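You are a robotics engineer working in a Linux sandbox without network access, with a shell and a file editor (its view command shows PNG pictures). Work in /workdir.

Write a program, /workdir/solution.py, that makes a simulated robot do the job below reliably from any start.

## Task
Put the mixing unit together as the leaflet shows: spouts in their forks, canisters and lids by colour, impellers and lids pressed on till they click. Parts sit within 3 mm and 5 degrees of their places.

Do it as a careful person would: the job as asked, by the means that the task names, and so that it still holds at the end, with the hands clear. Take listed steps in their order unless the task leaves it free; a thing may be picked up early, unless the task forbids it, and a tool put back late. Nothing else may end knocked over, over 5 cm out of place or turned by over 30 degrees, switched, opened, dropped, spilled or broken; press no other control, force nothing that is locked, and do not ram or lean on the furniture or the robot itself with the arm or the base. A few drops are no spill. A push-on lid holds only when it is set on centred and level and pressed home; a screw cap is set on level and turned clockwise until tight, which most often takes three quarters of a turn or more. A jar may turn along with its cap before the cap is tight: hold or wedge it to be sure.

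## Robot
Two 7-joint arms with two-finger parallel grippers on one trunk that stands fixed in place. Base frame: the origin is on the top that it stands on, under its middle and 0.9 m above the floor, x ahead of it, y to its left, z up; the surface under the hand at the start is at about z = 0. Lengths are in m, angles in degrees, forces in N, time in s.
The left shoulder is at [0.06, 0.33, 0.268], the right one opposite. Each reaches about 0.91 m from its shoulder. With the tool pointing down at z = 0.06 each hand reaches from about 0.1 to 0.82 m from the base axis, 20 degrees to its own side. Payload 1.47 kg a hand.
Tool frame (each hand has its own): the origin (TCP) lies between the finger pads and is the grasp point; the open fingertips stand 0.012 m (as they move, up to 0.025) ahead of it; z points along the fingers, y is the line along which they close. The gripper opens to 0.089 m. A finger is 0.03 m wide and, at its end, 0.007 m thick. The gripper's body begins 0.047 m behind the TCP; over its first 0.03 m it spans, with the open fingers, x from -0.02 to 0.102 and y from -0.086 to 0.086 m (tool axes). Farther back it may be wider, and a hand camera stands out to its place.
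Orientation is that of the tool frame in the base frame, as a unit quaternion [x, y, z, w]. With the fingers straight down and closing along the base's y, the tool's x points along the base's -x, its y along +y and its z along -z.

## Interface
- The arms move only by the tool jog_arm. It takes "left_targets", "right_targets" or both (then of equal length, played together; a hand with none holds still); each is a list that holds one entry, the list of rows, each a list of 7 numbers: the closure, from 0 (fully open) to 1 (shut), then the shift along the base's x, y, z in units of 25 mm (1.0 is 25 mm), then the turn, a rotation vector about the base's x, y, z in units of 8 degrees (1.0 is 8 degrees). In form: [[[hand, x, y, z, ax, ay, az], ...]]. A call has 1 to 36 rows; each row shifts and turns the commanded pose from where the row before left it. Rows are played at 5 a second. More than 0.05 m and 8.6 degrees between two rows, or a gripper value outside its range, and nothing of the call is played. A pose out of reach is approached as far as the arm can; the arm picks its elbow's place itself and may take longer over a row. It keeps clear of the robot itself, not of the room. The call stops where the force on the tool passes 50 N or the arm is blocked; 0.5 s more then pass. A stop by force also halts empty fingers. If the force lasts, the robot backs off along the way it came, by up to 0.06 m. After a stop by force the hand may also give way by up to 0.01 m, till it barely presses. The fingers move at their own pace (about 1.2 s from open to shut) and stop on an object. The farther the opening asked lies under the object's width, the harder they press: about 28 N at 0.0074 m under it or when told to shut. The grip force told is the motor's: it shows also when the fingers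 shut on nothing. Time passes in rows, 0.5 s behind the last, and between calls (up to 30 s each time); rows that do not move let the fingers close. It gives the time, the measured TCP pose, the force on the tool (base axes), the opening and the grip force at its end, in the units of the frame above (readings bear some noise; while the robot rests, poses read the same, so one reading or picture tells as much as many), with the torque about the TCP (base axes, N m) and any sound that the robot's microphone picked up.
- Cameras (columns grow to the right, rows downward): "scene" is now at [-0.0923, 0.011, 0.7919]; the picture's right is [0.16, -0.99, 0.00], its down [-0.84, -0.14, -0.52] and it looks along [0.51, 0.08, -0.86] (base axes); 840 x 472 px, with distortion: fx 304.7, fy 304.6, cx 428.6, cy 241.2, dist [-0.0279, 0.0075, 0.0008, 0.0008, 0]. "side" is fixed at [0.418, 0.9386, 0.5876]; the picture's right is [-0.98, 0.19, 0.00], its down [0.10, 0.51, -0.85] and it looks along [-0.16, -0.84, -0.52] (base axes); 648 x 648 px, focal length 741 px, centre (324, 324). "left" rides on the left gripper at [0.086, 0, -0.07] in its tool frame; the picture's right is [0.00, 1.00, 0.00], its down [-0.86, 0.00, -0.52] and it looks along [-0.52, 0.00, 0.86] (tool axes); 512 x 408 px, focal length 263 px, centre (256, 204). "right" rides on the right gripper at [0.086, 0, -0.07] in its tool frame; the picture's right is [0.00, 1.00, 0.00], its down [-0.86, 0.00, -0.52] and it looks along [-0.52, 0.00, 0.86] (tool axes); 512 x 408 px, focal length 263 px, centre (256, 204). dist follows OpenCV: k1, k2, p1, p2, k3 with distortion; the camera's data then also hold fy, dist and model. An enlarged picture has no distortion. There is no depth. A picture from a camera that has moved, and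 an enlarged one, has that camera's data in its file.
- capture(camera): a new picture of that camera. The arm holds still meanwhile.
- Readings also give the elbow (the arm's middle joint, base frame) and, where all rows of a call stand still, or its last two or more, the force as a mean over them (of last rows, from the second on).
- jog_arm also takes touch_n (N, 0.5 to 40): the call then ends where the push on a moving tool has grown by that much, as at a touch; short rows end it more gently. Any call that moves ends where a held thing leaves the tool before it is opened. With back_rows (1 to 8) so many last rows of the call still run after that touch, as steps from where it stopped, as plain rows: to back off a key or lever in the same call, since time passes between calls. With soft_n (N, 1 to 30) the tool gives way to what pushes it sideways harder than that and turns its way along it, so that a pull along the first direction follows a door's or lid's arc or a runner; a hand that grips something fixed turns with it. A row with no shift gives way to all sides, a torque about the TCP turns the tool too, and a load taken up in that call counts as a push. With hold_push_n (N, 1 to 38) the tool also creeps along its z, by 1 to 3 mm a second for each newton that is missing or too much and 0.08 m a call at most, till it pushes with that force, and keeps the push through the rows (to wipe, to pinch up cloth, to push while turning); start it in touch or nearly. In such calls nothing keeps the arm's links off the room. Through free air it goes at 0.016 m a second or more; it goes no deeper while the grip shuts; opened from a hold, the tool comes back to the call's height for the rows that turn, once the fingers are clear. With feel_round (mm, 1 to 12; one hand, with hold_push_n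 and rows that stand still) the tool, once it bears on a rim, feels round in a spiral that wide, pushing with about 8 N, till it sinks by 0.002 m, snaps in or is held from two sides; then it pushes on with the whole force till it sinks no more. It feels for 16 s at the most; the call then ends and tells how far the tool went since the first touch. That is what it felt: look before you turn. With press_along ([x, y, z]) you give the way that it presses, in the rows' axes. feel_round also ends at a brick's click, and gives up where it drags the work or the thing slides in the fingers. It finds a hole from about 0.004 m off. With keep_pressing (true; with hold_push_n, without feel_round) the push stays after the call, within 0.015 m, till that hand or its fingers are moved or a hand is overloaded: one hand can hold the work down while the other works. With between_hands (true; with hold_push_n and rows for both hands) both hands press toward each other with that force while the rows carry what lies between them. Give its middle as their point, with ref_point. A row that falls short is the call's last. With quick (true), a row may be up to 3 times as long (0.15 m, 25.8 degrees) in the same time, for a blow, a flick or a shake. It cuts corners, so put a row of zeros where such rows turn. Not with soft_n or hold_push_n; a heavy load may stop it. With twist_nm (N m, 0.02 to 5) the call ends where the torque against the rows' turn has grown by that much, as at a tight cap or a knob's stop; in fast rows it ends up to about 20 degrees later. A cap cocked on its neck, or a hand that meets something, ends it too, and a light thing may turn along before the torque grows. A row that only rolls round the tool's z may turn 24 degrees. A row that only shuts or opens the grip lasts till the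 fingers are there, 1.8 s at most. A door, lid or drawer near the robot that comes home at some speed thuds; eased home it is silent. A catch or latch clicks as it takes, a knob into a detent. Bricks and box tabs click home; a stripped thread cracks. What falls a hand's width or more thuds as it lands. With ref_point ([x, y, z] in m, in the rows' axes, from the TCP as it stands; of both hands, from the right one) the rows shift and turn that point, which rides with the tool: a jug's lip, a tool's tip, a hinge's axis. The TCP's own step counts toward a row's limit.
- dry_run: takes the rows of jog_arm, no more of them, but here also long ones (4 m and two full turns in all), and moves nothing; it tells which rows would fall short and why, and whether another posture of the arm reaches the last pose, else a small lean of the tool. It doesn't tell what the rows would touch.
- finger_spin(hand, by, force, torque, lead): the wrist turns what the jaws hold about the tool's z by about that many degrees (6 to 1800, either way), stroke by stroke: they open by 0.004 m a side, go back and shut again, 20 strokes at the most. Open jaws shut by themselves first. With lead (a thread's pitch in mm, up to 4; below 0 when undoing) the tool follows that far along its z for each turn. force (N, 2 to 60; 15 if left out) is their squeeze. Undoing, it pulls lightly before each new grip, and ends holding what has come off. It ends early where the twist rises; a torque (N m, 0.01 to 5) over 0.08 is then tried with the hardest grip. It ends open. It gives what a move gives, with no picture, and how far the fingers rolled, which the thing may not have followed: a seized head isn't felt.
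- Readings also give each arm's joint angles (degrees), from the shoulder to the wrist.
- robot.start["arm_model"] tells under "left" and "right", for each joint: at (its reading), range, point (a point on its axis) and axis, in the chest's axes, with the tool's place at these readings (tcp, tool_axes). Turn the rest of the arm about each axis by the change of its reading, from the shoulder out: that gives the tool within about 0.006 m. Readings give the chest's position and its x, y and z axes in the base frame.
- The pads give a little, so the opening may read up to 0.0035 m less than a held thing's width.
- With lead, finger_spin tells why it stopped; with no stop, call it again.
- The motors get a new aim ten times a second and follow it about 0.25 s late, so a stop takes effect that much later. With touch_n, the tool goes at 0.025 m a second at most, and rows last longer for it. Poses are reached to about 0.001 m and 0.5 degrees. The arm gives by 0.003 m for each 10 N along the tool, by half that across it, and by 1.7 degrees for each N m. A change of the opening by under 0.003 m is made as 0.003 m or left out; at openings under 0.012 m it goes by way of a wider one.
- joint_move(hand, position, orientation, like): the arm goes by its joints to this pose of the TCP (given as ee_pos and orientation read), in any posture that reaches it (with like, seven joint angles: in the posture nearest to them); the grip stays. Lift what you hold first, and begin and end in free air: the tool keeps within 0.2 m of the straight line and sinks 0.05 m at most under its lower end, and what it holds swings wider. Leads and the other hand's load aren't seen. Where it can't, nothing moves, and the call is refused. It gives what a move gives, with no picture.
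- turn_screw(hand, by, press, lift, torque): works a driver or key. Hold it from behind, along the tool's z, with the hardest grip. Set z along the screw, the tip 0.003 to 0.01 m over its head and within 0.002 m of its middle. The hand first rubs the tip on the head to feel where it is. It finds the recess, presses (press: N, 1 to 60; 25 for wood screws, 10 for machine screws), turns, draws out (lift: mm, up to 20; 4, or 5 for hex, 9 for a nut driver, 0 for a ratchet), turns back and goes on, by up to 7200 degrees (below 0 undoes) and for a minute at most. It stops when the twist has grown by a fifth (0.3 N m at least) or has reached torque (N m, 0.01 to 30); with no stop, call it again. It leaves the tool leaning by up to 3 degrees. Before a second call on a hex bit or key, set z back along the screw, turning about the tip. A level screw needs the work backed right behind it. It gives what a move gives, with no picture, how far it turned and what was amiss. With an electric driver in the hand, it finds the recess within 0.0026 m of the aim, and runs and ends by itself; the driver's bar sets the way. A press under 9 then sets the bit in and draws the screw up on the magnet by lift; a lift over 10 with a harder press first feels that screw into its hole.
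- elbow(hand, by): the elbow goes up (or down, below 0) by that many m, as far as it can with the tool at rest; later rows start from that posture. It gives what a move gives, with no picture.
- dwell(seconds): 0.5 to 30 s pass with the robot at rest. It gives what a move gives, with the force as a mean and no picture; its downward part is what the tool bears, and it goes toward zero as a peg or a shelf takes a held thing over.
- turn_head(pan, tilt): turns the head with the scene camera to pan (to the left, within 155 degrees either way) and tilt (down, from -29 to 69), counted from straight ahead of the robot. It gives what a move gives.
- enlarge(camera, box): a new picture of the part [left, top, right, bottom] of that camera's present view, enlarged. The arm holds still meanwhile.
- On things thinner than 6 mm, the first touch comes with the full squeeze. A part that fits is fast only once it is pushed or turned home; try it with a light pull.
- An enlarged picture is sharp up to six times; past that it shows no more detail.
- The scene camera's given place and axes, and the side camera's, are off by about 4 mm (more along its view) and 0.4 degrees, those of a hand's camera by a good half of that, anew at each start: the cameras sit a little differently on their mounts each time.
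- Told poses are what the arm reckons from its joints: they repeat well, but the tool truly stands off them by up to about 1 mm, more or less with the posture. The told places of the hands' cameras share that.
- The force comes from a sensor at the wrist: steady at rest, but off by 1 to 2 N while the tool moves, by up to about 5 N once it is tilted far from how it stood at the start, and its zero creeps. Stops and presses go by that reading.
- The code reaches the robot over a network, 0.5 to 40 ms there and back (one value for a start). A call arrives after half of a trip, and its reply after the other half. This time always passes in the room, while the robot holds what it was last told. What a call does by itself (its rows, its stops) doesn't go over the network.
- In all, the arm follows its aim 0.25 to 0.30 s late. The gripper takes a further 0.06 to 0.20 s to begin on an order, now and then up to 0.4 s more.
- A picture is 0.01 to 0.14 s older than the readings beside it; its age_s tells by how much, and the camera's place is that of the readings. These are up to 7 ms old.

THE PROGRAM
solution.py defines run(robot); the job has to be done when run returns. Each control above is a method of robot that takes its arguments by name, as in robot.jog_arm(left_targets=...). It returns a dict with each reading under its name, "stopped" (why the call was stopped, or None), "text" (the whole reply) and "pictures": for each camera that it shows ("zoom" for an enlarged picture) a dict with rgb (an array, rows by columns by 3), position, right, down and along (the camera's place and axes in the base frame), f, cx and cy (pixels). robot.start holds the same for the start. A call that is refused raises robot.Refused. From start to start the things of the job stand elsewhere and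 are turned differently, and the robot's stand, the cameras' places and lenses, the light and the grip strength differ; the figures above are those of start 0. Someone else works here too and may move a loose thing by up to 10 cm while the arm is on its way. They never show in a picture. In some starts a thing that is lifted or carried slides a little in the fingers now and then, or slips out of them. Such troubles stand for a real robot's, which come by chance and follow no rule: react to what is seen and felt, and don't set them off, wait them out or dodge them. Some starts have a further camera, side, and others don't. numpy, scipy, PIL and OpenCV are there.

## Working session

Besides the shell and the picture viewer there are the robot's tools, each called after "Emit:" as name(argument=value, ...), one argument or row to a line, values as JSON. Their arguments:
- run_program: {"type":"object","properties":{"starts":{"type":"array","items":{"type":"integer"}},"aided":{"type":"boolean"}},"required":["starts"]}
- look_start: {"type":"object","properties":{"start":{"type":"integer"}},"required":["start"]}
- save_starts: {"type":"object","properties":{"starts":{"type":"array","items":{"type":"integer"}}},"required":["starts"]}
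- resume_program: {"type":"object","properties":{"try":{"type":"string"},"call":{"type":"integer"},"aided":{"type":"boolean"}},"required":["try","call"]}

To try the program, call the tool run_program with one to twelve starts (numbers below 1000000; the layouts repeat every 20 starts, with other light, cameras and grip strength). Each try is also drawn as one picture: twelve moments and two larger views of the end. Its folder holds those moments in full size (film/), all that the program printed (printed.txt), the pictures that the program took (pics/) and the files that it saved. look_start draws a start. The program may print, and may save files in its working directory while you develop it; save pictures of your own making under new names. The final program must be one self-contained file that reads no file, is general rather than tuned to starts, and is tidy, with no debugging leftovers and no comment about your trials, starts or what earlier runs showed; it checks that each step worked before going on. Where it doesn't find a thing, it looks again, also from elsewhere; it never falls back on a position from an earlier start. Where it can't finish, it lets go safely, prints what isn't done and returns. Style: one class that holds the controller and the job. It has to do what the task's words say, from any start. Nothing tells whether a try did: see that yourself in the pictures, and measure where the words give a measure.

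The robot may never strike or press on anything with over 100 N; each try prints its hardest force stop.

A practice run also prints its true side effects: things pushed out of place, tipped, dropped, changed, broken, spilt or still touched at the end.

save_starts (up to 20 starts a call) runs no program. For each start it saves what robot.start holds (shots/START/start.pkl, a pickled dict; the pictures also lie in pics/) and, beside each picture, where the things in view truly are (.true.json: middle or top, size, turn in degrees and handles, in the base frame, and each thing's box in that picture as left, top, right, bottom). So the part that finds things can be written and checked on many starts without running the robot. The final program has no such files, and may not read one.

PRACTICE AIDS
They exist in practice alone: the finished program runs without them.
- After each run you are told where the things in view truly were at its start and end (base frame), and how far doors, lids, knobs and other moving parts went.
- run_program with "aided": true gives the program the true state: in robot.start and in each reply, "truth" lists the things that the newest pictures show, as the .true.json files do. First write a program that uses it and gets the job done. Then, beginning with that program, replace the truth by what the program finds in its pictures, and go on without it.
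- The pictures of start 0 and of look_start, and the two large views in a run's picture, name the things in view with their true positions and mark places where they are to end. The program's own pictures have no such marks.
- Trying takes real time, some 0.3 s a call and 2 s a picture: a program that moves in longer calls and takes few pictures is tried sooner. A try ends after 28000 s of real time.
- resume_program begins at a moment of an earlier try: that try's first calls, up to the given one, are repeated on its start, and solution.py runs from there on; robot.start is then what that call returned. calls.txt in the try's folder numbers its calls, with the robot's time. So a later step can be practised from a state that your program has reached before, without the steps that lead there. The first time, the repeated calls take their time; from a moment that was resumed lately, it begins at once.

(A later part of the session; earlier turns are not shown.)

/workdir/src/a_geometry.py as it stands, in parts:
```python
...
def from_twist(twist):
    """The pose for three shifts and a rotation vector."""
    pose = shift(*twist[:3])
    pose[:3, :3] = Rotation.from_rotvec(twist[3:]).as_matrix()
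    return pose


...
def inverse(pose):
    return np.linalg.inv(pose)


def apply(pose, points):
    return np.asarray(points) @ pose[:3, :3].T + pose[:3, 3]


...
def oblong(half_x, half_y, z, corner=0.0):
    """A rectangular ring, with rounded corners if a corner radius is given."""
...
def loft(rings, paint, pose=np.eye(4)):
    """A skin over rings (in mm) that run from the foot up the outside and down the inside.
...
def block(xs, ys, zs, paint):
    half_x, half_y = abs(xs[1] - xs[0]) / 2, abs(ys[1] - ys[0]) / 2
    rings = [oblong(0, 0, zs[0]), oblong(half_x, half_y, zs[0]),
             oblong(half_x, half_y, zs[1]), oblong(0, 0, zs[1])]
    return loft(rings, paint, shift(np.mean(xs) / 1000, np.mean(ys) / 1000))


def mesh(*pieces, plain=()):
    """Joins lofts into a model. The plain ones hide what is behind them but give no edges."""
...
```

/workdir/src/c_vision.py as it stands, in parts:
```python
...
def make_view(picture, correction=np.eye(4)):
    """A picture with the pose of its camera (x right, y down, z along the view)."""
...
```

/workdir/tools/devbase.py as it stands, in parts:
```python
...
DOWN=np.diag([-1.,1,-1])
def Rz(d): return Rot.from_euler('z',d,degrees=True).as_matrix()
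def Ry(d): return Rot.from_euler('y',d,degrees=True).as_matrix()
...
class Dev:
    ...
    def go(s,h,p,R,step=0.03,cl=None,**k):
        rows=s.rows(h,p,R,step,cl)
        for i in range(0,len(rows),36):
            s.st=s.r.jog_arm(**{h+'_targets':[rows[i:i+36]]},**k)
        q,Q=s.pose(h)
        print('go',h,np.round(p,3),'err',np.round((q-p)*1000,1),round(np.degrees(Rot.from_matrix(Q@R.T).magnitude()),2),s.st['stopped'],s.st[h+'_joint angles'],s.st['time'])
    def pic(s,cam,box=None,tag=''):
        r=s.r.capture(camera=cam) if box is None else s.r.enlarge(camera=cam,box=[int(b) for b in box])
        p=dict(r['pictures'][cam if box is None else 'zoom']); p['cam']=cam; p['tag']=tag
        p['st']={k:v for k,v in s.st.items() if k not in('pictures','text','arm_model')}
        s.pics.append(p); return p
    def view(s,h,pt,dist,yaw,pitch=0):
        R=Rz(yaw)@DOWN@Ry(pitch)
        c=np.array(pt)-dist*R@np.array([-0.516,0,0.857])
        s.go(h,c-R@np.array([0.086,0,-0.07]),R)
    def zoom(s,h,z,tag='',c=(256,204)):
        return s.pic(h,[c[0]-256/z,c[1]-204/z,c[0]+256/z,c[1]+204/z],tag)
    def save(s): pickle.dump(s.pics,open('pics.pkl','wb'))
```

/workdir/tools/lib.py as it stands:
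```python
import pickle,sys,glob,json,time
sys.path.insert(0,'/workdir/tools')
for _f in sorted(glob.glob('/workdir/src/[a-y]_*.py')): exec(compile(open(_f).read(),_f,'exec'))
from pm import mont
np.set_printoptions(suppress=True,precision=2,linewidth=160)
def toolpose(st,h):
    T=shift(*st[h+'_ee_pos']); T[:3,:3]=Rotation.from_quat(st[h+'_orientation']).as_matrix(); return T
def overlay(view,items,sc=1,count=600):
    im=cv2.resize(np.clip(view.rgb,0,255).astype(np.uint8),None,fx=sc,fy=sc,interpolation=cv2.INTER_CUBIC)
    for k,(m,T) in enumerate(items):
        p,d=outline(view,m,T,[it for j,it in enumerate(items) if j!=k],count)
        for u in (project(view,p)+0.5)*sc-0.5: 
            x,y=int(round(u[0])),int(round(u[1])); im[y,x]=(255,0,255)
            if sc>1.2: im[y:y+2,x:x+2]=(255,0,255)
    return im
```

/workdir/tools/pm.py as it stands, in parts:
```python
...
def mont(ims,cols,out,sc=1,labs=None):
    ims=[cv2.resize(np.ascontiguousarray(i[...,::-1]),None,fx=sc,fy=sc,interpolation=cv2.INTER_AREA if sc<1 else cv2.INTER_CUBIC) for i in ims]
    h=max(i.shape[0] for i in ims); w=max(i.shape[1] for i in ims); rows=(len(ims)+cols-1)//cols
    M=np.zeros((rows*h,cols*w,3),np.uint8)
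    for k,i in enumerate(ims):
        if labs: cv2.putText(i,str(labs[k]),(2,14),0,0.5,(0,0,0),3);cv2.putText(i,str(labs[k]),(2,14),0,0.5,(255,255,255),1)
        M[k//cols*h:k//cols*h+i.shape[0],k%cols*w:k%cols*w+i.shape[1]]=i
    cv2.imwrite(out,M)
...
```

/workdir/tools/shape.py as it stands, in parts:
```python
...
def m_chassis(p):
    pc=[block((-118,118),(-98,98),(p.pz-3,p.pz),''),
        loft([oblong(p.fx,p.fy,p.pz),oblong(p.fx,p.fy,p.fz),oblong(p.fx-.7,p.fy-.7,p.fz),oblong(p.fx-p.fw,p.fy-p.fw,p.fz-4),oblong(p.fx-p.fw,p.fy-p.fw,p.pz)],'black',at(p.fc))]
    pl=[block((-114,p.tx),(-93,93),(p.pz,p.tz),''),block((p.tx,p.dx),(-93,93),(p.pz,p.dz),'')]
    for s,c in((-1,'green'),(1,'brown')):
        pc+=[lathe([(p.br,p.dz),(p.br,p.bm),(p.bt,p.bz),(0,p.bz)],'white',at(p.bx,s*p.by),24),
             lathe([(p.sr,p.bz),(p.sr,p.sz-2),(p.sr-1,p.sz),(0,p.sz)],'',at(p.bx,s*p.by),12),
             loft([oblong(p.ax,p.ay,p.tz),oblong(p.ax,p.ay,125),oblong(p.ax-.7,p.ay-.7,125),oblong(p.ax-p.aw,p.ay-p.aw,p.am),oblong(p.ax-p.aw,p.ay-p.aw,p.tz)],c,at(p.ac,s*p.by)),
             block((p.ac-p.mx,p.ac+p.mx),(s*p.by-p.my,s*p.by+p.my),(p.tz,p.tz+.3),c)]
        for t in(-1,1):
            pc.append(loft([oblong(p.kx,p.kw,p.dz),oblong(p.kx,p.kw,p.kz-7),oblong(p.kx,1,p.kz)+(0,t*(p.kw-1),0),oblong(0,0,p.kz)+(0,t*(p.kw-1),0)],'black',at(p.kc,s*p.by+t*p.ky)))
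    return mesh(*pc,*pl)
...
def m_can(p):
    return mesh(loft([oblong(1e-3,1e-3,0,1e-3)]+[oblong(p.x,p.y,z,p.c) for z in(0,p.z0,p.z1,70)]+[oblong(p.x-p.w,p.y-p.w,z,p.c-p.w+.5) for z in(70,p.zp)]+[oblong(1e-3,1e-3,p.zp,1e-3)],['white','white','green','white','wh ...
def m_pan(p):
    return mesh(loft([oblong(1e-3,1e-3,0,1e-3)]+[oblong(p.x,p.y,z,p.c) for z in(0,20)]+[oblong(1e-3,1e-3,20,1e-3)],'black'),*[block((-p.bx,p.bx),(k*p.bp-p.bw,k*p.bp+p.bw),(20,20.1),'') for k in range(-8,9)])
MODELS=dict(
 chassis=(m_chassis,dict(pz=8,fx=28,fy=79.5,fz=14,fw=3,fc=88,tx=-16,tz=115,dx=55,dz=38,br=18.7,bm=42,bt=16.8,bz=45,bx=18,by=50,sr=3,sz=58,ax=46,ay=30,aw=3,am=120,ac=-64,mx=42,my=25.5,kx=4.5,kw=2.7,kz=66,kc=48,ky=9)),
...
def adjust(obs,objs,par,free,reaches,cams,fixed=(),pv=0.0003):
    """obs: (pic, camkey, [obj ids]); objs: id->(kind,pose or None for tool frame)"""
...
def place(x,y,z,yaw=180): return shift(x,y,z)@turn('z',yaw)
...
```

View /workdir/tmp/a.png

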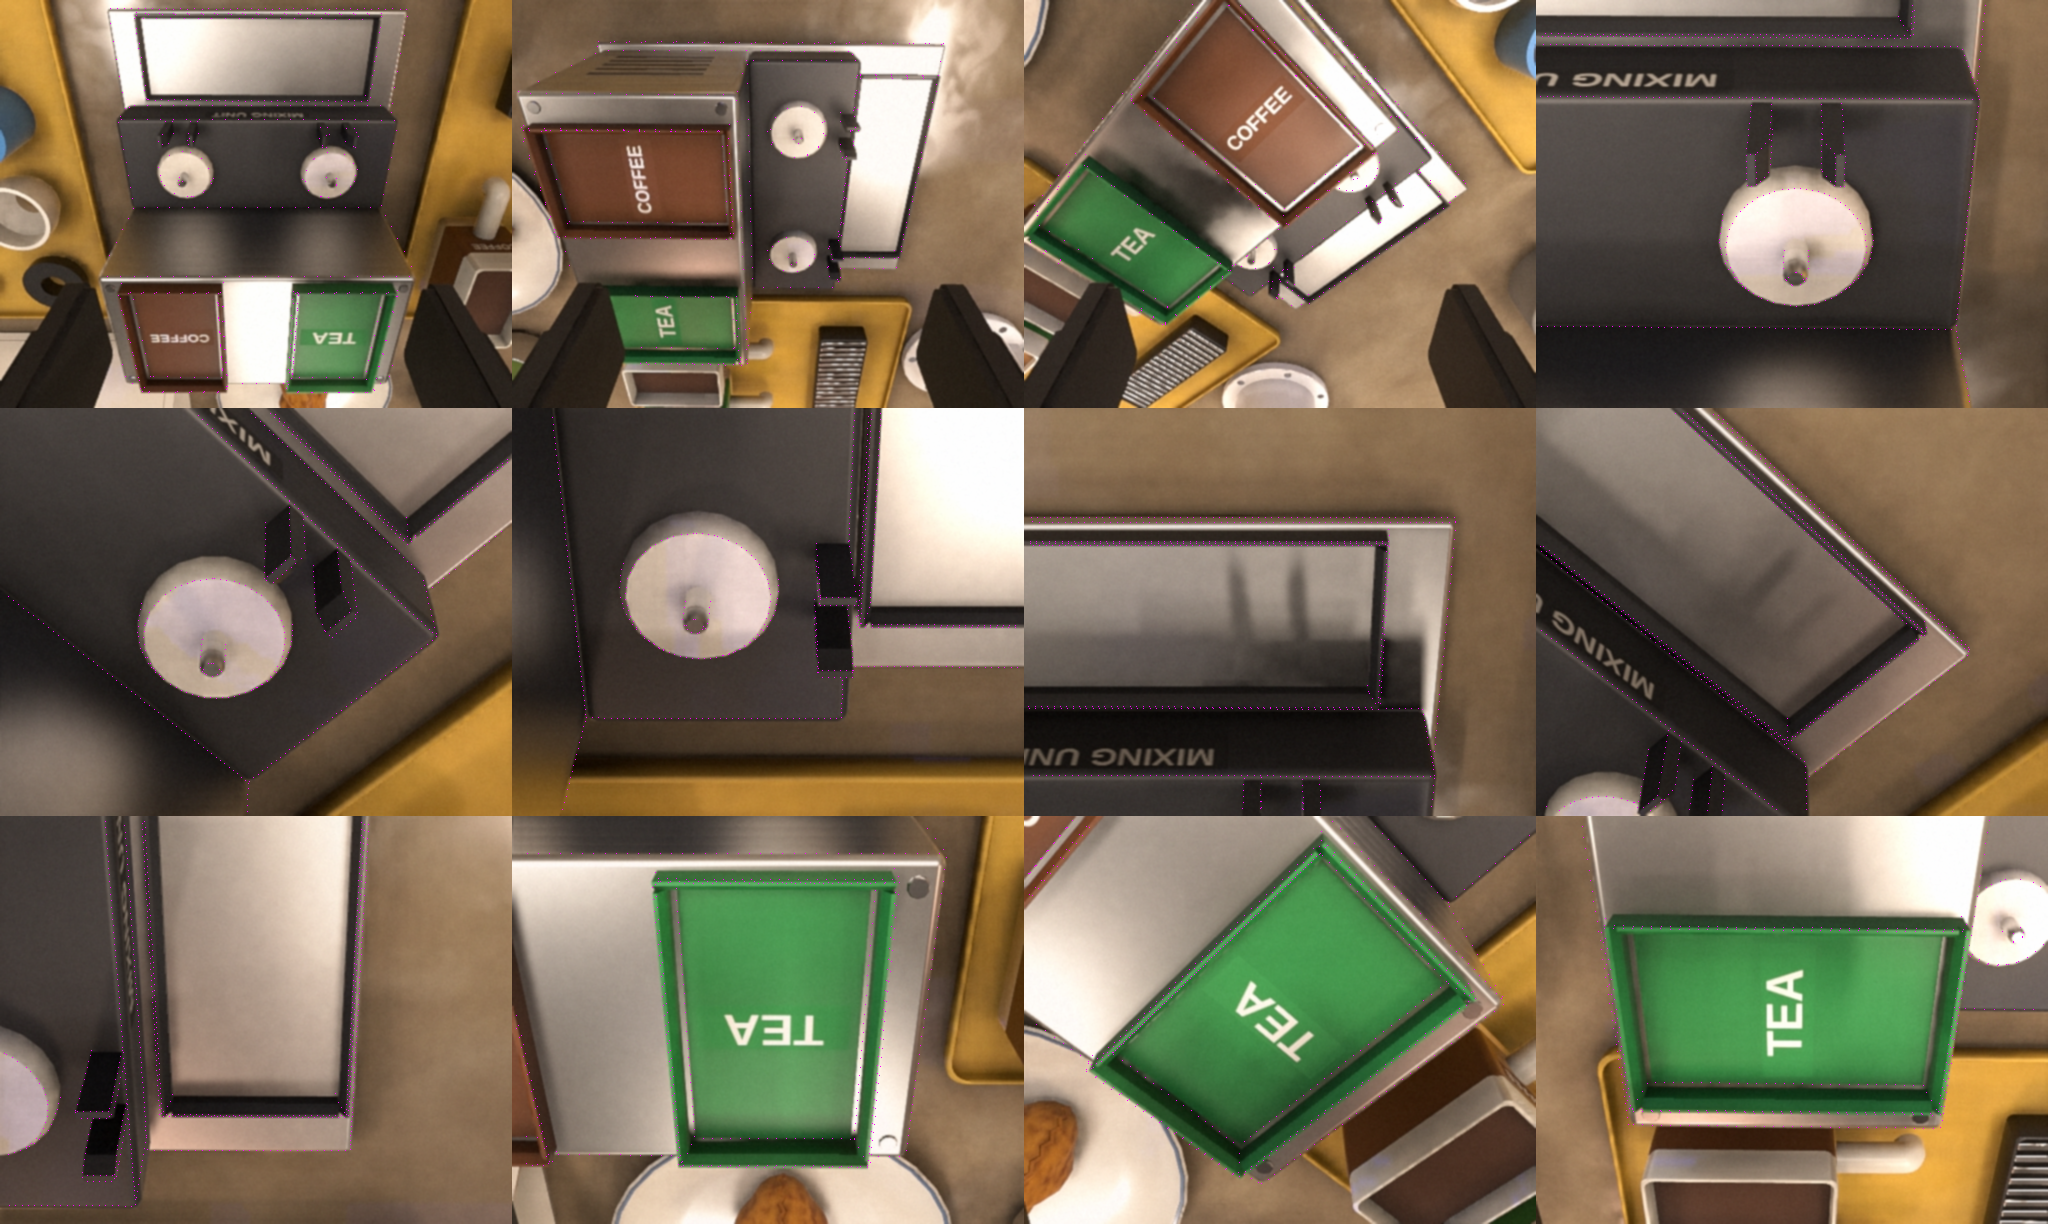

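```bash
cd /workdir/tools; sed -i 's/oblong(p.ax-.7,p.ay-.7,125)/oblong(p.ax-p.at,p.ay-p.at,125)/; s/oblong(p.fx-.7,p.fy-.7,p.fz)/oblong(p.fx-p.ft,p.fy-p.ft,p.fz)/; s/p.fy-p.fw,p.fz-4)/p.fy-p.fw,p.fm)/; s/block((-114,p.tx),(-93,93)/block((p.rx,p.tx),(-p.ty,p.ty)/; s/block((p.tx,p.dx),(-93,93)/block((p.tx,p.dx),(-p.dy,p.dy)/' shape.py; cat > shape2.py <<'E'
from shape import *
P=pickle.load(open('/workdir/runs/003_start5/pics.pkl','rb'))
par,cams=pickle.load(open('/workdir/tmp/par.pkl','rb'))
par['chassis'].update(aw=3.3,am=120.5,at=1,ft=1,fm=10,rx=-114,ty=93,dy=93)
obs=[(P[i],'L',['ch']) for i in range(16)]; objs={'ch':('chassis',place(.2711,.1096,0))}
ims=adjust(obs,objs,par,['chassis'],[.8,.8,.6,.6,.5,.5,.5,.5,.5],cams)
objs.update(c1=('can',place(.3555,.293,.004)),c2=('can',place(.3555,.38,.004)),l1=('lid',place(.3555,.467,.004)),pan=('pan',place(.1955,.36,.004)))
obs+=[(P[i],'L',['c1','c2','l1']) for i in range(16,21)]+[(P[i],'L',['pan']) for i in(20,21,22)]
i2=adjust(obs,objs,par,['can','pan'],[3,3,2,2,2,1.5,1.5,1,1,1,.7,.7,.5,.5],cams)
cams={'R':np.eye(4)}
objs=dict(cham=('cham',place(.2245,-.08,.004)),fun=('fun',place(.293,-.075,.004)),cov=('cov',place(.38,-.075,.004)),imp=('imp',place(.265,-.247,.004)),lid=('lid',place(.36,-.25,.004)))
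obs=[(p,'R',[p['tag']]) for p in P[23:]]
adjust(obs,objs,par,[],[6,5,4,4,3,3,2,2,1],cams)
i3=adjust(obs,objs,par,list(objs),[2,1.5,1.5,1,1,1,.7,.7,.5,.5],cams)
mont([cv2.resize(ims[8][20:224,230:486],None,fx=2,fy=2),i2[17],i2[18],i2[23],i3[5],i3[6],i3[7],i3[9]],4,'/workdir/tmp/a.png')
pickle.dump(par,open('/workdir/tmp/par2.pkl','wb'))
E
time python3 shape2.py | grep -v support | grep -v '^ 0'
```

```text
L [ 0.43 -2.27 -1.3   0.2  -0.26 -0.23]
view rms [0.16 0.13 0.17 0.01 0.01 0.01]
ch [270.7  109.43   0.  ] -179.94
chassis pz=6.32 fx=27.88 fy=79.21 fz=14.58 fw=2.84 fc=88.37 tx=-13.95 tz=115.50 dx=54.39 dz=38.11 br=19.15 bm=45.36? bt=17.39 bz=48.27 bx=18.24 by=50.31 sr=2.95 sz=61.18 ax=46.93 ay=29.87 aw=3.29 am=120.08? ac=-64.34 mx=43.09 my=25.47 kx=3.94 kw=2.41 kz=66.14 kc=50.36 ky=8.20 at=1.10 ft=1.00 fm=11.84? rx=-114.74 ty=93.71 dy=93.68
L [ 0.05 -2.42 -1.4   0.18 -0.2  -0.19]
view rms [0.21 0.14 0.15 0.01 0.01 0.03]
ch [270.75 109.32  -0.  ] -179.95
c1 [355.88 292.28   4.  ] -179.96
c2 [355.83 379.62   4.  ] -179.98
l1 [355.78 467.14   4.  ] -179.96
pan [195.6  359.27   4.  ] -179.95
can x=42.73 y=26.18 c=4.88 w=2.20 z0=15.54 z1=51.14 zp=57.40 sr=8.03 s0=26.44? s1=27.07? sx=83.83?
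pan x=23.71 y=73.62 c=1.88? bx=22.27 bp=8.03 bw=1.77
R [2.66 0.95 0.91 0.19 0.   0.03]
view rms [0.52 0.31 0.61 0.03 0.03 0.01]
cham [224.13 -79.32   4.  ] 179.56
fun [293.7  -75.58   4.  ] 179.72
cov [379.79 -74.5    4.  ] 179.33
imp [ 264.66 -246.54    4.  ] 179.82
lid [ 360.14 -250.08    4.  ] 179.62
R [ 2.97  0.29 -0.83  0.09  0.05 -0.06]
view rms [0.23 0.19 0.2  0.02 0.02 0.01]
cham [224.53 -79.32   4.  ] 179.64
fun [292.89 -74.37   4.  ] 179.52
cov [379.9  -74.06   4.  ] 179.53
imp [ 264.92 -246.29    4.  ] -179.91
lid [ 359.58 -249.28    4.  ] 179.71
cham r=23.77 ri=19.64 sr=4.87 z0=19.29 z1=17.72 sx=60.37
fun r=28.32 ri=25.05 rh=11.89 rb=23.89 zc=21.96 zi=22.00? zh=7.24?
cov r=28.19 ri=12.05 z=6.10
imp r=15.63 h=2.77 hr=7.03
lid x=43.58 y=26.97 e=1.63
real	0m31.249s
user	0m56.364s
sys	0m1.957s
```

View /workdir/tmp/a.png

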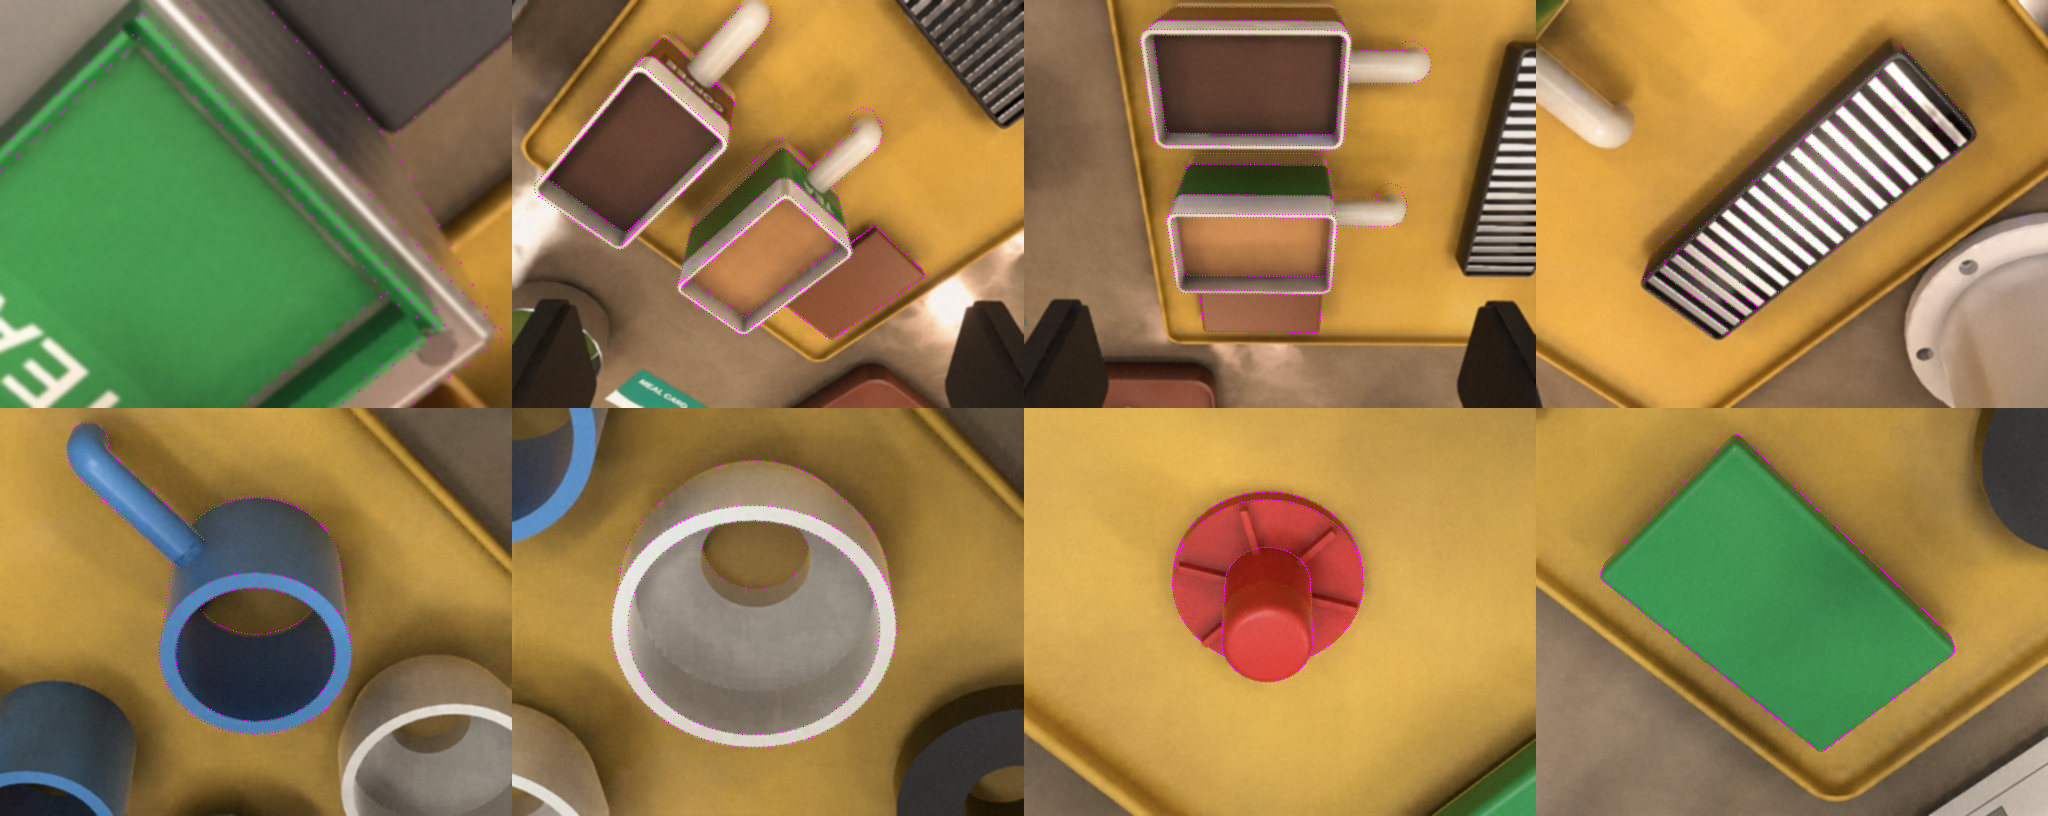

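```bash
cd /workdir; cat tools/devbase.py > solution.py; cat >> solution.py <<'E'
def run(robot):
    d=Dev(robot)
    def J(h,rows,**k):
        d.st=robot.jog_arm(**{h+'_targets':[rows]},**k); s=d.st
        print('  ',s['time'],s[h+'_ee_pos'],s[h+'_orientation'],s[h+'_joint angles'],s[h+'_finger_gap'],s['stopped'])
    try:
        d.go('right',[0.3,-0.35,0.33],DOWN)
        d.view('left',[0.356,0.43,0.07],0.17,90)
        d.zoom('left',3,'step')
        for st in [(0.25,0,0)]*6+[(-0.25,0,0)]*3+[(0,0,-1),(0,0,-1),(0,0,-3),(0,0,5),(0,0,-5),(0,0,5),(0,3,0),(0,-3,0)]:
            J('left',[[0,*(np.array(st)/25),0,0,0]]); d.zoom('left',3,'step')
        for yaw,pi in ((90,-25),(45,-20),(0,-20),(0,25),(90,25)):
            d.view('left',[0.33,0.43,0.04],0.24,yaw,pi); d.zoom('left',2.5,'can')
        for yaw,pi in ((135,20),(180,0),(180,-20),(220,0)):
            d.view('left',[0.184,0.432,0.02],0.25,yaw,pi); d.zoom('left',2.7,'pan')
        d.go('left',[0.35,0.43,0.2],Rz(90)@DOWN)
        d.go('left',[0.356,0.43,0.15],DOWN,cl=0.2); d.go('left',[0.356,0.43,0.065],DOWN); J('left',[[1,0,0,0,0,0,0]]); d.go('left',[0.356,0.43,0.3],DOWN,cl=1); print(d.st['left_wrist_force'])
        d.go('left',[0.33,0.15,0.35],DOWN); d.pic('left',None,'can1')
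        R=Rz(90)@DOWN@Ry(-59); c=np.array([0.31,0.15,0.32])-0.3*R@np.array([-0.516,0,0.857])
        d.st=robot.joint_move(hand='right',position=(c-R@np.array([0.086,0,-0.07])).tolist(),orientation=Rot.from_matrix(R).as_quat().tolist())
        d.zoom('right',3,'cans'); d.pic('right',None,'wide')
        d.view('right',[0.0,0.0,0.2],0.4,150,-40); d.pic('right',None,'wide')
        d.pic('scene',[250,100,650,470],'scene')
        print([t for t in robot.start['truth']+d.st['truth'] if 'leaf' in t['name'] or 'tray' in t['name']])
    finally: d.save()
E
python3 - <<'E'
import json,glob
for i in range(20):
    T={}
    for f in glob.glob(f'/workdir/shots/{i}/pics/*.true.json'):
        for t in json.load(open(f))['things']: T[t['name']]=t
    if i in(3,5,11): print([(k,t['centre'],t['size']) for k,t in T.items() if not any(w in k for w in ('mixer','canister','impe','whip','steam')) or 'tray' in k])
    print(i,[(k[:8],t['centre'][:2],t['yaw']) for k,t in T.items() if 'leaf' in k or 'yellow' in k])
E
```

```text
0 []
1 [('yellow d', [0.33, -0.21], -90.0), ('mixing u', [0.605, -0.23], -90.0)]
2 [('mixing u', [0.605, -0.23], -90.0), ('yellow d', [0.33, -0.21], -90.0)]
[('mixing unit leaflet', [0.605, -0.08, 0.133], [0.42, 0.193, 0.265]), ('yellow draining tray', [0.33, -0.06, 0.006], [0.27, 0.3, 0.012])]
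3 [('mixing u', [0.605, -0.08], -90.0), ('yellow d', [0.33, -0.06], -90.0)]
4 [('mixing u', [0.555, -0.18], -90.0), ('yellow d', [0.28, -0.16], -90.0)]
[('mixing unit leaflet', [0.555, -0.18, 0.133], [0.42, 0.193, 0.265]), ('samosa', [0.52, 0.165, 0.032], [0.057, 0.053, 0.055])]
5 [('mixing u', [0.555, -0.18], -90.0)]
6 [('mixing u', [0.555, -0.23], -90.0), ('yellow d', [0.28, -0.21], -90.0)]
7 [('mixing u', [0.555, -0.18], -90.0), ('yellow d', [0.28, -0.16], -90.0)]
8 []
9 [('yellow d', [0.33, -0.16], -90.0), ('mixing u', [0.605, -0.18], -90.0)]
10 [('mixing u', [0.555, -0.13], -90.0)]
[('mixing unit leaflet', [0.605, -0.23, 0.133], [0.42, 0.193, 0.265]), ('yellow draining tray', [0.33, -0.21, 0.006], [0.27, 0.3, 0.012])]
11 [('mixing u', [0.605, -0.23], -90.0), ('yellow d', [0.33, -0.21], -90.0)]
12 [('mixing u', [0.555, -0.18], -90.0), ('yellow d', [0.28, -0.16], -90.0)]
13 []
14 [('mixing u', [0.605, -0.23], -90.0), ('yellow d', [0.33, -0.21], -90.0)]
15 [('yellow d', [0.33, -0.21], -90.0), ('mixing u', [0.605, -0.23], -90.0)]
16 [('mixing u', [0.555, -0.13], -90.0)]
17 [('yellow d', [0.33, -0.16], -90.0), ('mixing u', [0.605, -0.18], -90.0)]
18 [('mixing u', [0.555, -0.18], -90.0)]
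19 [('mixing u', [0.555, -0.23], -90.0), ('yellow d', [0.28, -0.21], -90.0)]
```

Emit:
run_program(
  starts=[16],
  aided=true,
)

```text
start 16: the program ran to its end; ended at 59 s after 68 calls; force stops 0; side effects: mx tea is still touched; picture: runs/005_start16/film.png
truly, at the start (base frame, m): mixer chassis middle [0.27, 0.16, 0.063], turned -90.0 degrees; mixer drip pan middle [0.184, 0.432, 0.014], turned -90.0 degrees; blue whipper chamber middle [0.204, -0.03, 0.025], turned -90.0 degrees; white mixer funnel middle [0.293, -0.025, 0.023], turned -90.0 degrees; black steam cover middle [0.38, -0.025, 0.012], turned -90.0 degrees; green tea canister middle [0.33, 0.43, 0.039], turned -90.0 degrees; blue whipper chamber middle [0.204, -0.115, 0.025], turned -90.0 degrees; white mixer funnel middle [0.293, -0.112, 0.023], turned -90.0 degrees; black steam cover middle [0.38, -0.112, 0.012], turned -90.0 degrees; brown coffee canister middle [0.331, 0.343, 0.039], turned -90.0 degrees; red impeller middle [0.19, -0.197, 0.015], turned -90.0 degrees; green canister lid middle [0.36, -0.2, 0.012], turned -90.0 degrees; red impeller middle [0.265, -0.197, 0.015], turned -90.0 degrees; brown canister lid middle [0.355, 0.517, 0.012], turned -90.0 degrees; mixing unit leaflet middle [0.555, -0.13, 0.133], turned -90.0 degrees; samosa middle [0.52, 0.215, 0.032], turned 90.0 degrees
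truly, at the end (base frame, m): mixer chassis middle [0.27, 0.16, 0.063], turned -90.0 degrees; mixer drip pan middle [0.184, 0.432, 0.014], turned -90.0 degrees; blue whipper chamber middle [0.204, -0.03, 0.025], turned -90.0 degrees; white mixer funnel middle [0.293, -0.025, 0.023], turned -90.0 degrees; black steam cover middle [0.38, -0.025, 0.012], turned -90.0 degrees; green tea canister middle [0.306, 0.15, 0.323], turned -90.0 degrees; blue whipper chamber middle [0.204, -0.115, 0.025], turned -90.0 degrees; white mixer funnel middle [0.293, -0.112, 0.023], turned -90.0 degrees; black steam cover middle [0.38, -0.112, 0.012], turned -90.0 degrees; brown coffee canister middle [0.331, 0.343, 0.039], turned -90.0 degrees; red impeller middle [0.19, -0.197, 0.015], turned -90.0 degrees; green canister lid middle [0.36, -0.2, 0.012], turned -90.0 degrees; red impeller middle [0.265, -0.197, 0.015], turned -90.0 degrees; brown canister lid middle [0.355, 0.517, 0.012], turned -90.0 degrees; yellow draining tray middle [0.28, -0.11, 0.006], turned -90.0 degrees; samosa middle [0.52, 0.215, 0.032], turned 90.0 degrees
153.3, -38.0, 59.0, -77.9] 0.0889 None
   17.6 [0.3563, 0.428, 0.1462] [0.707, -0.707, 0.0, -0.001] [37.0, -40.9, -53.8, 153.0, -37.7, 60.1, -78.0] 0.0889 None
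   18.4 [0.356, 0.4302, 0.1459] [0.707, -0.707, 0.0, -0.001] [36.8, -40.9, -54.0, 152.9, -37.8, 60.1, -78.3] 0.0889 None
   19.1 [0.3564, 0.4277, 0.1461] [0.707, -0.707, 0.0, -0.001] [37.1, -40.8, -53.8, 152.9, -37.6, 60.0, -78.0] 0.0889 None
go left [0.33  0.338 0.147] err [-0.7  0.3 -0.5] 0.27 None [41.8, -32.0, -24.9, 158.3, -39.5, 67.4, -48.0] 20.7
go left [0.272 0.372 0.155] err [0.2 0.1 0. ] 0.14 None [33.1, -83.0, -30.9, 178.2, -50.5, 80.4, -100.1] 22.5
go left [0.248 0.43  0.155] err [ 1.   0.4 -0.3] 0.27 None [9.8, -111.8, -55.2, 178.3, -58.4, 92.8, -172.3] 24.3
go left [0.353 0.43  0.179] err [0.6 0.1 0.7] 0.18 None [76.4, -50.2, -75.0, 128.1, -39.5, 99.1, -155.6] 26.1
go left [0.33  0.453 0.179] err [-1.1 -0.2 -1.6] 0.26 None [35.7, -51.3, -66.5, 143.8, -22.7, 72.9, -97.5] 29.0
go left [0.178 0.438 0.17 ] err [-0.3 -0.6  0.3] 0.82 None [-23.4, -86.8, -42.8, 172.1, -24.1, 86.5, -73.4] 30.8
go left [0.227 0.432 0.164] err [0.5 0.1 0.4] 0.6 None [-18.7, -61.3, -12.9, 170.5, -11.5, 70.5, -21.5] 32.9
go left [0.274 0.432 0.141] err [ 0.5  0.6 -0.1] 0.26 None [-12.4, -23.6, -7.1, 153.2, -9.5, 69.7, -13.6] 34.1
go left [0.217 0.46  0.164] err [-0.6 -0.4 -0.1] 0.18 None [-29.7, -58.2, -9.8, 169.7, -9.0, 68.4, 8.5] 36.0
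go left [0.35 0.43 0.2 ] err [0.5 1.2 0. ] 0.27 None [15.9, -36.1, -31.5, 149.2, -20.1, 64.3, -91.3] 40.0
go left [0.356 0.43  0.15 ] err [ 0.7 -0.8 -0.9] 0.11 None [36.2, -40.2, -52.9, 152.5, -36.4, 60.3, -169.0] 43.0
go left [0.356 0.43  0.065] err [-0.2  0.7  0.2] 0.2 None [47.6, -30.4, -72.9, 157.3, -45.9, 42.5, -165.3] 44.1
   46.1 [0.356, 0.4307, 0.0658] [-0.001, 1.0, 0.001, 0.001] [47.4, -30.5, -72.6, 157.4, -45.9, 42.5, -165.3] 0.0518 None
go left [0.356 0.43  0.3  ] err [-0.8 -0.5 -0.3] 0.16 None [42.7, -49.8, -41.5, 133.0, -30.5, 88.7, -166.3] 48.3
[0.2, 0.1, -1.7]
go left [0.33 0.15 0.35] err [ 0.4 -0.4  0.5] 0.28 None [55.8, -31.3, -16.1, 124.3, -8.2, 85.8, -137.4] 50.9
go right [ 0.232 -0.134  0.332] err [0.3 0.5 0.1] 0.09 None [18.8, -27.6, 0.3, 130.2, 30.1, 104.0, 49.5] 58.6
[{'name': 'mixing unit leaflet', 'centre': [0.555, -0.13, 0.133], 'size': [0.42, 0.193, 0.265], 'yaw': -90.0, 'tilt': 0, 'foot_top_z': [0.0, 0.265]}, {'name': 'yellow draining tray', 'centre': [0.28, -0.11, 0.006], 'size': [0.27, 0.3, 0.012], 'yaw': -90.0, 'tilt': 0, 'foot_top_z': [0.0, 0.012]}]
```

```bash
cd /workdir/tools; cat > t1.py <<'E'
from shape import *
P=pickle.load(open('/workdir/runs/005_start16/pics.pkl','rb'))
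St=[p for p in P if p['tag']=='step']
cmd=np.cumsum([(0,0,0)]+[(0.25,0,0)]*6+[(-0.25,0,0)]*3+[(0,0,-1),(0,0,-1),(0,0,-3),(0,0,5),(0,0,-5),(0,0,5),(0,3,0),(0,-3,0)],0)
par=pickle.load(open('/workdir/tmp/par2.pkl','rb'))
import io,contextlib
T=place(.3555,.43,.004)
for c,p in zip(cmd,St):
    objs=dict(c=('can',T))
    with contextlib.redirect_stdout(io.StringIO()): adjust([(p,'L',['c'])],objs,par,[],[3,2,1,.5,.3] if p is St[0] else [1,.7,.5,.3,.2],cams:=({'L':np.eye(4)} if p is St[0] else dict(c0)))
    if p is St[0]: c0=dict(cams); T=objs['c'][1]
    v=make_view(p); E=apply(inverse(v.told@cams['L']),apply(objs['c'][1],[0,0,.06])); E=apply(v.told@c0['L'],E)
    print(c,(p['position']-St[0]['position'])*1000,(np.array(p['st']['left_ee_pos'])-St[0]['st']['left_ee_pos'])*1000,'obj',E*1000,np.array(p['st']['left_joint angles'])-St[0]['st']['left_joint angles'])
mont([p['rgb'] if p['tag']!='scene' else p['rgb'][60:468,150:662] for p in P if p['tag'] in('can1','cans','wide','scene')]+[St[0]['rgb']],3,'/workdir/tmp/a.png')
E
python3 t1.py
```

```text
[0. 0. 0.] [0. 0. 0.] [0. 0. 0.] obj [355.65 431.82  64.  ] [0. 0. 0. 0. 0. 0. 0.]
[0.25 0.   0.  ] [0.8 0.1 0.1] [ 1.1 -0.2  0.3] obj [355.72 432.36  63.66] [ 0.2  0.1 -0.1 -0.1 -0.1 -0.2  0. ]
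[0.5 0.  0. ] [0.8 0.2 0.1] [ 1.1 -0.1  0.3] obj [355.69 432.44  63.61] [ 0.1  0.1 -0.1 -0.1 -0.1 -0.2  0. ]
[0.75 0.   0.  ] [0.8 0.2 0.1] [ 1.1 -0.1  0.3] obj [355.69 432.38  63.73] [ 0.1  0.1 -0.1 -0.1 -0.1 -0.2  0. ]
[1. 0. 0.] [0.8 0.2 0.1] [ 1.1 -0.1  0.3] obj [355.7  432.39  63.69] [ 0.1  0.1 -0.1 -0.1 -0.1 -0.2  0. ]
[1.25 0.   0.  ] [0.8 0.2 0.1] [ 1.1 -0.1  0.3] obj [355.72 432.43  63.62] [ 0.1  0.1 -0.1 -0.1 -0.1 -0.2  0. ]
[1.5 0.  0. ] [1.9 0.3 0. ] [2.1 0.3 0.1] obj [355.75 432.36  63.62] [ 0.3  0.3 -0.2 -0.3  0.  -0.3 -0.1]
[1.25 0.   0.  ] [1.9 0.3 0. ] [2.1 0.3 0.1] obj [355.74 432.27  63.76] [ 0.3  0.3 -0.2 -0.2  0.  -0.3 -0.1]
[1. 0. 0.] [1.9 0.3 0. ] [2.1 0.3 0.1] obj [355.76 432.29  63.71] [ 0.3  0.3 -0.2 -0.2  0.  -0.3 -0.1]
[0.75 0.   0.  ] [0.9 0.2 1. ] [1.1 0.  1.1] obj [355.75 432.18  64.12] [ 0.1  0.   0.1 -0.2  0.   0.  -0.1]
[ 0.75  0.   -1.  ] [ 1.  -0.1 -0.2] [1.2 0.1 0. ] obj [355.91 432.04  63.74] [ 0.1  0.1 -0.1 -0.1 -0.1 -0.3 -0.1]
[ 0.75  0.   -2.  ] [ 1.1  0.  -1.4] [ 1.4 -0.3 -1.3] obj [355.91 432.41  63.43] [ 0.2  0.3 -0.3  0.  -0.1 -0.6 -0.1]
[ 0.75  0.   -5.  ] [ 1.2  0.  -4.4] [ 1.4  0.2 -4.3] obj [355.89 432.36  63.25] [ 0.3  0.7 -0.8  0.2 -0.3 -1.2  0. ]
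[0.75 0.   0.  ] [1.  0.  0.2] [ 1.1 -0.2  0.2] obj [355.92 432.14  63.97] [ 0.   0.1  0.1 -0.1  0.  -0.2 -0.1]
[ 0.75  0.   -5.  ] [ 1.5  0.3 -4.4] [ 1.6  0.  -4.3] obj [355.95 432.37  63.59] [ 0.3  0.8 -0.7  0.2 -0.2 -1.3 -0.1]
[0.75 0.   0.  ] [1.1 0.1 0.7] [1.5 0.1 0.9] obj [355.67 432.06  64.15] [ 0.   0.2  0.1 -0.1  0.1 -0.2 -0.2]
[0.75 3.   0.  ] [0.8 2.6 0.6] [1.2 2.3 0.6] obj [355.93 432.8   63.19] [-0.2  0.2 -0.1 -0.2  0.  -0.2 -0.5]
[0.75 0.   0.  ] [ 1.4 -0.2  0.7] [ 1.6 -0.2  0.8] obj [355.68 432.14  64.  ] [ 0.1  0.3  0.1 -0.2  0.2 -0.3 -0.2]
```

View /workdir/tmp/a.png

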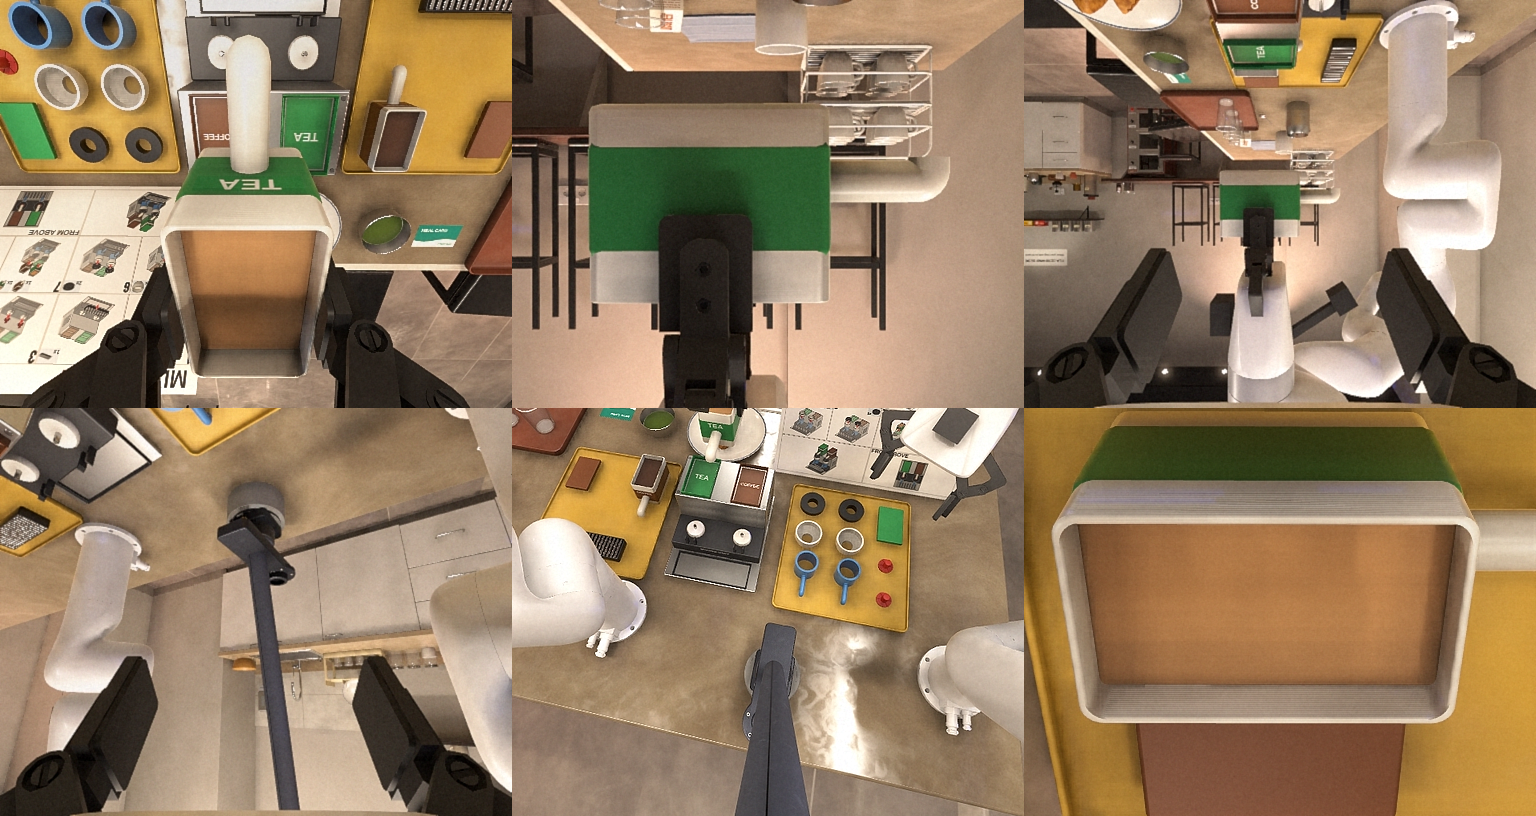

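```bash
cd /workdir/tools; python3 - <<'E'
s=open('shape.py').read()
s=s.replace("p.sx,p.s1,4,'white'","p.sx,p.s1,17,'white'")
a=s.index('def m_pan'); b=s.index('MODELS=')
s=s[:a]+'''def m_pan(p):
    return mesh(loft([oblong(1e-3,1e-3,0,1e-3)]+[oblong(p.x,p.y,z,p.c) for z in(0,20)]+[oblong(p.x-2,p.y-2,z,p.c-1.5) for z in(20,3)]+[oblong(1e-3,1e-3,3,1e-3)],'black'),*[block((-p.bx,p.bx),(k*p.bp-p.bw,k*p.bp+p.bw),(p.bz-.1,p.bz),'') for k in range(-8,9)])
'''+s[b:]
open('shape.py','w').write(s)
E
cat > shape3.py <<'E'
from shape import *
P=pickle.load(open('/workdir/runs/003_start5/pics.pkl','rb')); Q=pickle.load(open('/workdir/runs/005_start16/pics.pkl','rb'))
par=pickle.load(open('/workdir/tmp/par2.pkl','rb'))
par['pan']=dict(x=24,y=75,c=4.5,bx=22,bp=8.2,bw=2,bz=19); par['can'].update(s0=27.5,s1=27.5)
cams={'L':from_twist(np.r_[.5e-3,-2.3e-3,-.1e-3,np.radians([.18,-.25,-.2])]),'M':np.eye(4)}
objs=dict(c1=('can',place(.3558,.2923,.004)),c2=('can',place(.3558,.3796,.004)),pan=('pan',place(.1955,.3593,.004)),c3=('can',place(.3555,.43,.004)),pan2=('pan',place(.184,.432,.004)))
obs=[(P[i],'L',['c1','c2']) for i in range(16,21)]+[(P[i],'L',['pan']) for i in(20,21,22)]+[(p,'M',['c3']) for p in Q if p['tag']=='can' or p is Q[0]]
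adjust(obs,objs,par,[],[3,3,2,2,1,1],cams)
obs+=[(p,'M',['pan2']) for p in Q if p['tag']=='pan']
i2=adjust(obs,objs,par,['can','pan'],[2,2,1.5,1.5,1,1,1,.7,.7,.5,.5],cams,fixed=[('pan','x'),('pan','y')])
mont([i2[7],i2[8],i2[-4],i2[-2]],4,'/workdir/tmp/a.png')
R=pickle.load(open('/workdir/shots/0/start.pkl','rb'))
def floor(p,u,v,z):
    if 'dist' in p: a=cv2.undistortPoints(np.array([[[u,v]]],float),np.array([[p['f'],0,p['cx']],[0,p['fy'],p['cy']],[0,0,1]]),np.array(p['dist']))[0,0]
    else: a=(u-p['cx'])/p['f'],(v-p['cy'])/p['f']
    d=p['along']+a[0]*p['right']+a[1]*p['down']; return p['position']+d*(z-p['position'][2])/d[2]
p=R['pictures']['scene']; print(p.keys())
print('machine foot',floor(p,622,222,-.9),floor(p,655,300,-.9),'table edge',floor(p,622,185,0),floor(p,640,320,0))
p=Q[-1]; print('post',floor(p,632-512+150+150-2,622-408+60,.1),floor(p,772-512+150,672-408+60,.03))
E
python3 shape3.py | tail -14
```

```text
support [0.92 0.87 0.94 0.89 0.98 0.87 0.99 0.92 0.92 0.88 0.51 0.67 0.77 0.29 0.45 0.64 0.34 0.51 0.47 0.83 0.8  0.77 0.74]
L [-0.41 -3.24 -2.75  0.09 -0.12 -0.05]
M [-1.32  1.57 -2.05  0.79  0.55  0.16]
view rms [0.25 0.23 0.23 0.02 0.02 0.03]
c1 [355.9  291.68   4.01] 179.93
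c2 [356.03 379.53   4.  ] 179.91
pan [195.5  359.11   4.  ] 179.88
c3 [355.82 430.11   4.  ] 179.69
pan2 [184.43 430.72   4.  ] 179.56
can x=42.99 y=26.33 c=4.87 w=2.20 z0=15.50 z1=51.10 zp=57.60 sr=8.01 s0=27.33 s1=27.55 sx=83.92
pan x=24.00 y=75.00 c=3.53? bx=21.92 bp=8.06 bw=2.01 bz=19.92
dict_keys(['position', 'right', 'down', 'along', 'f', 'cx', 'cy', 'fy', 'dist', 'model', 'age_s', 'rgb'])
machine foot [ 1.28 -1.1  -0.9 ] [ 0.73 -1.2  -0.9 ] table edge [ 0.71 -0.54  0.  ] [ 0.23 -0.51  0.  ]
post [0.08 0.   0.1 ] [0.   0.   0.03]
```

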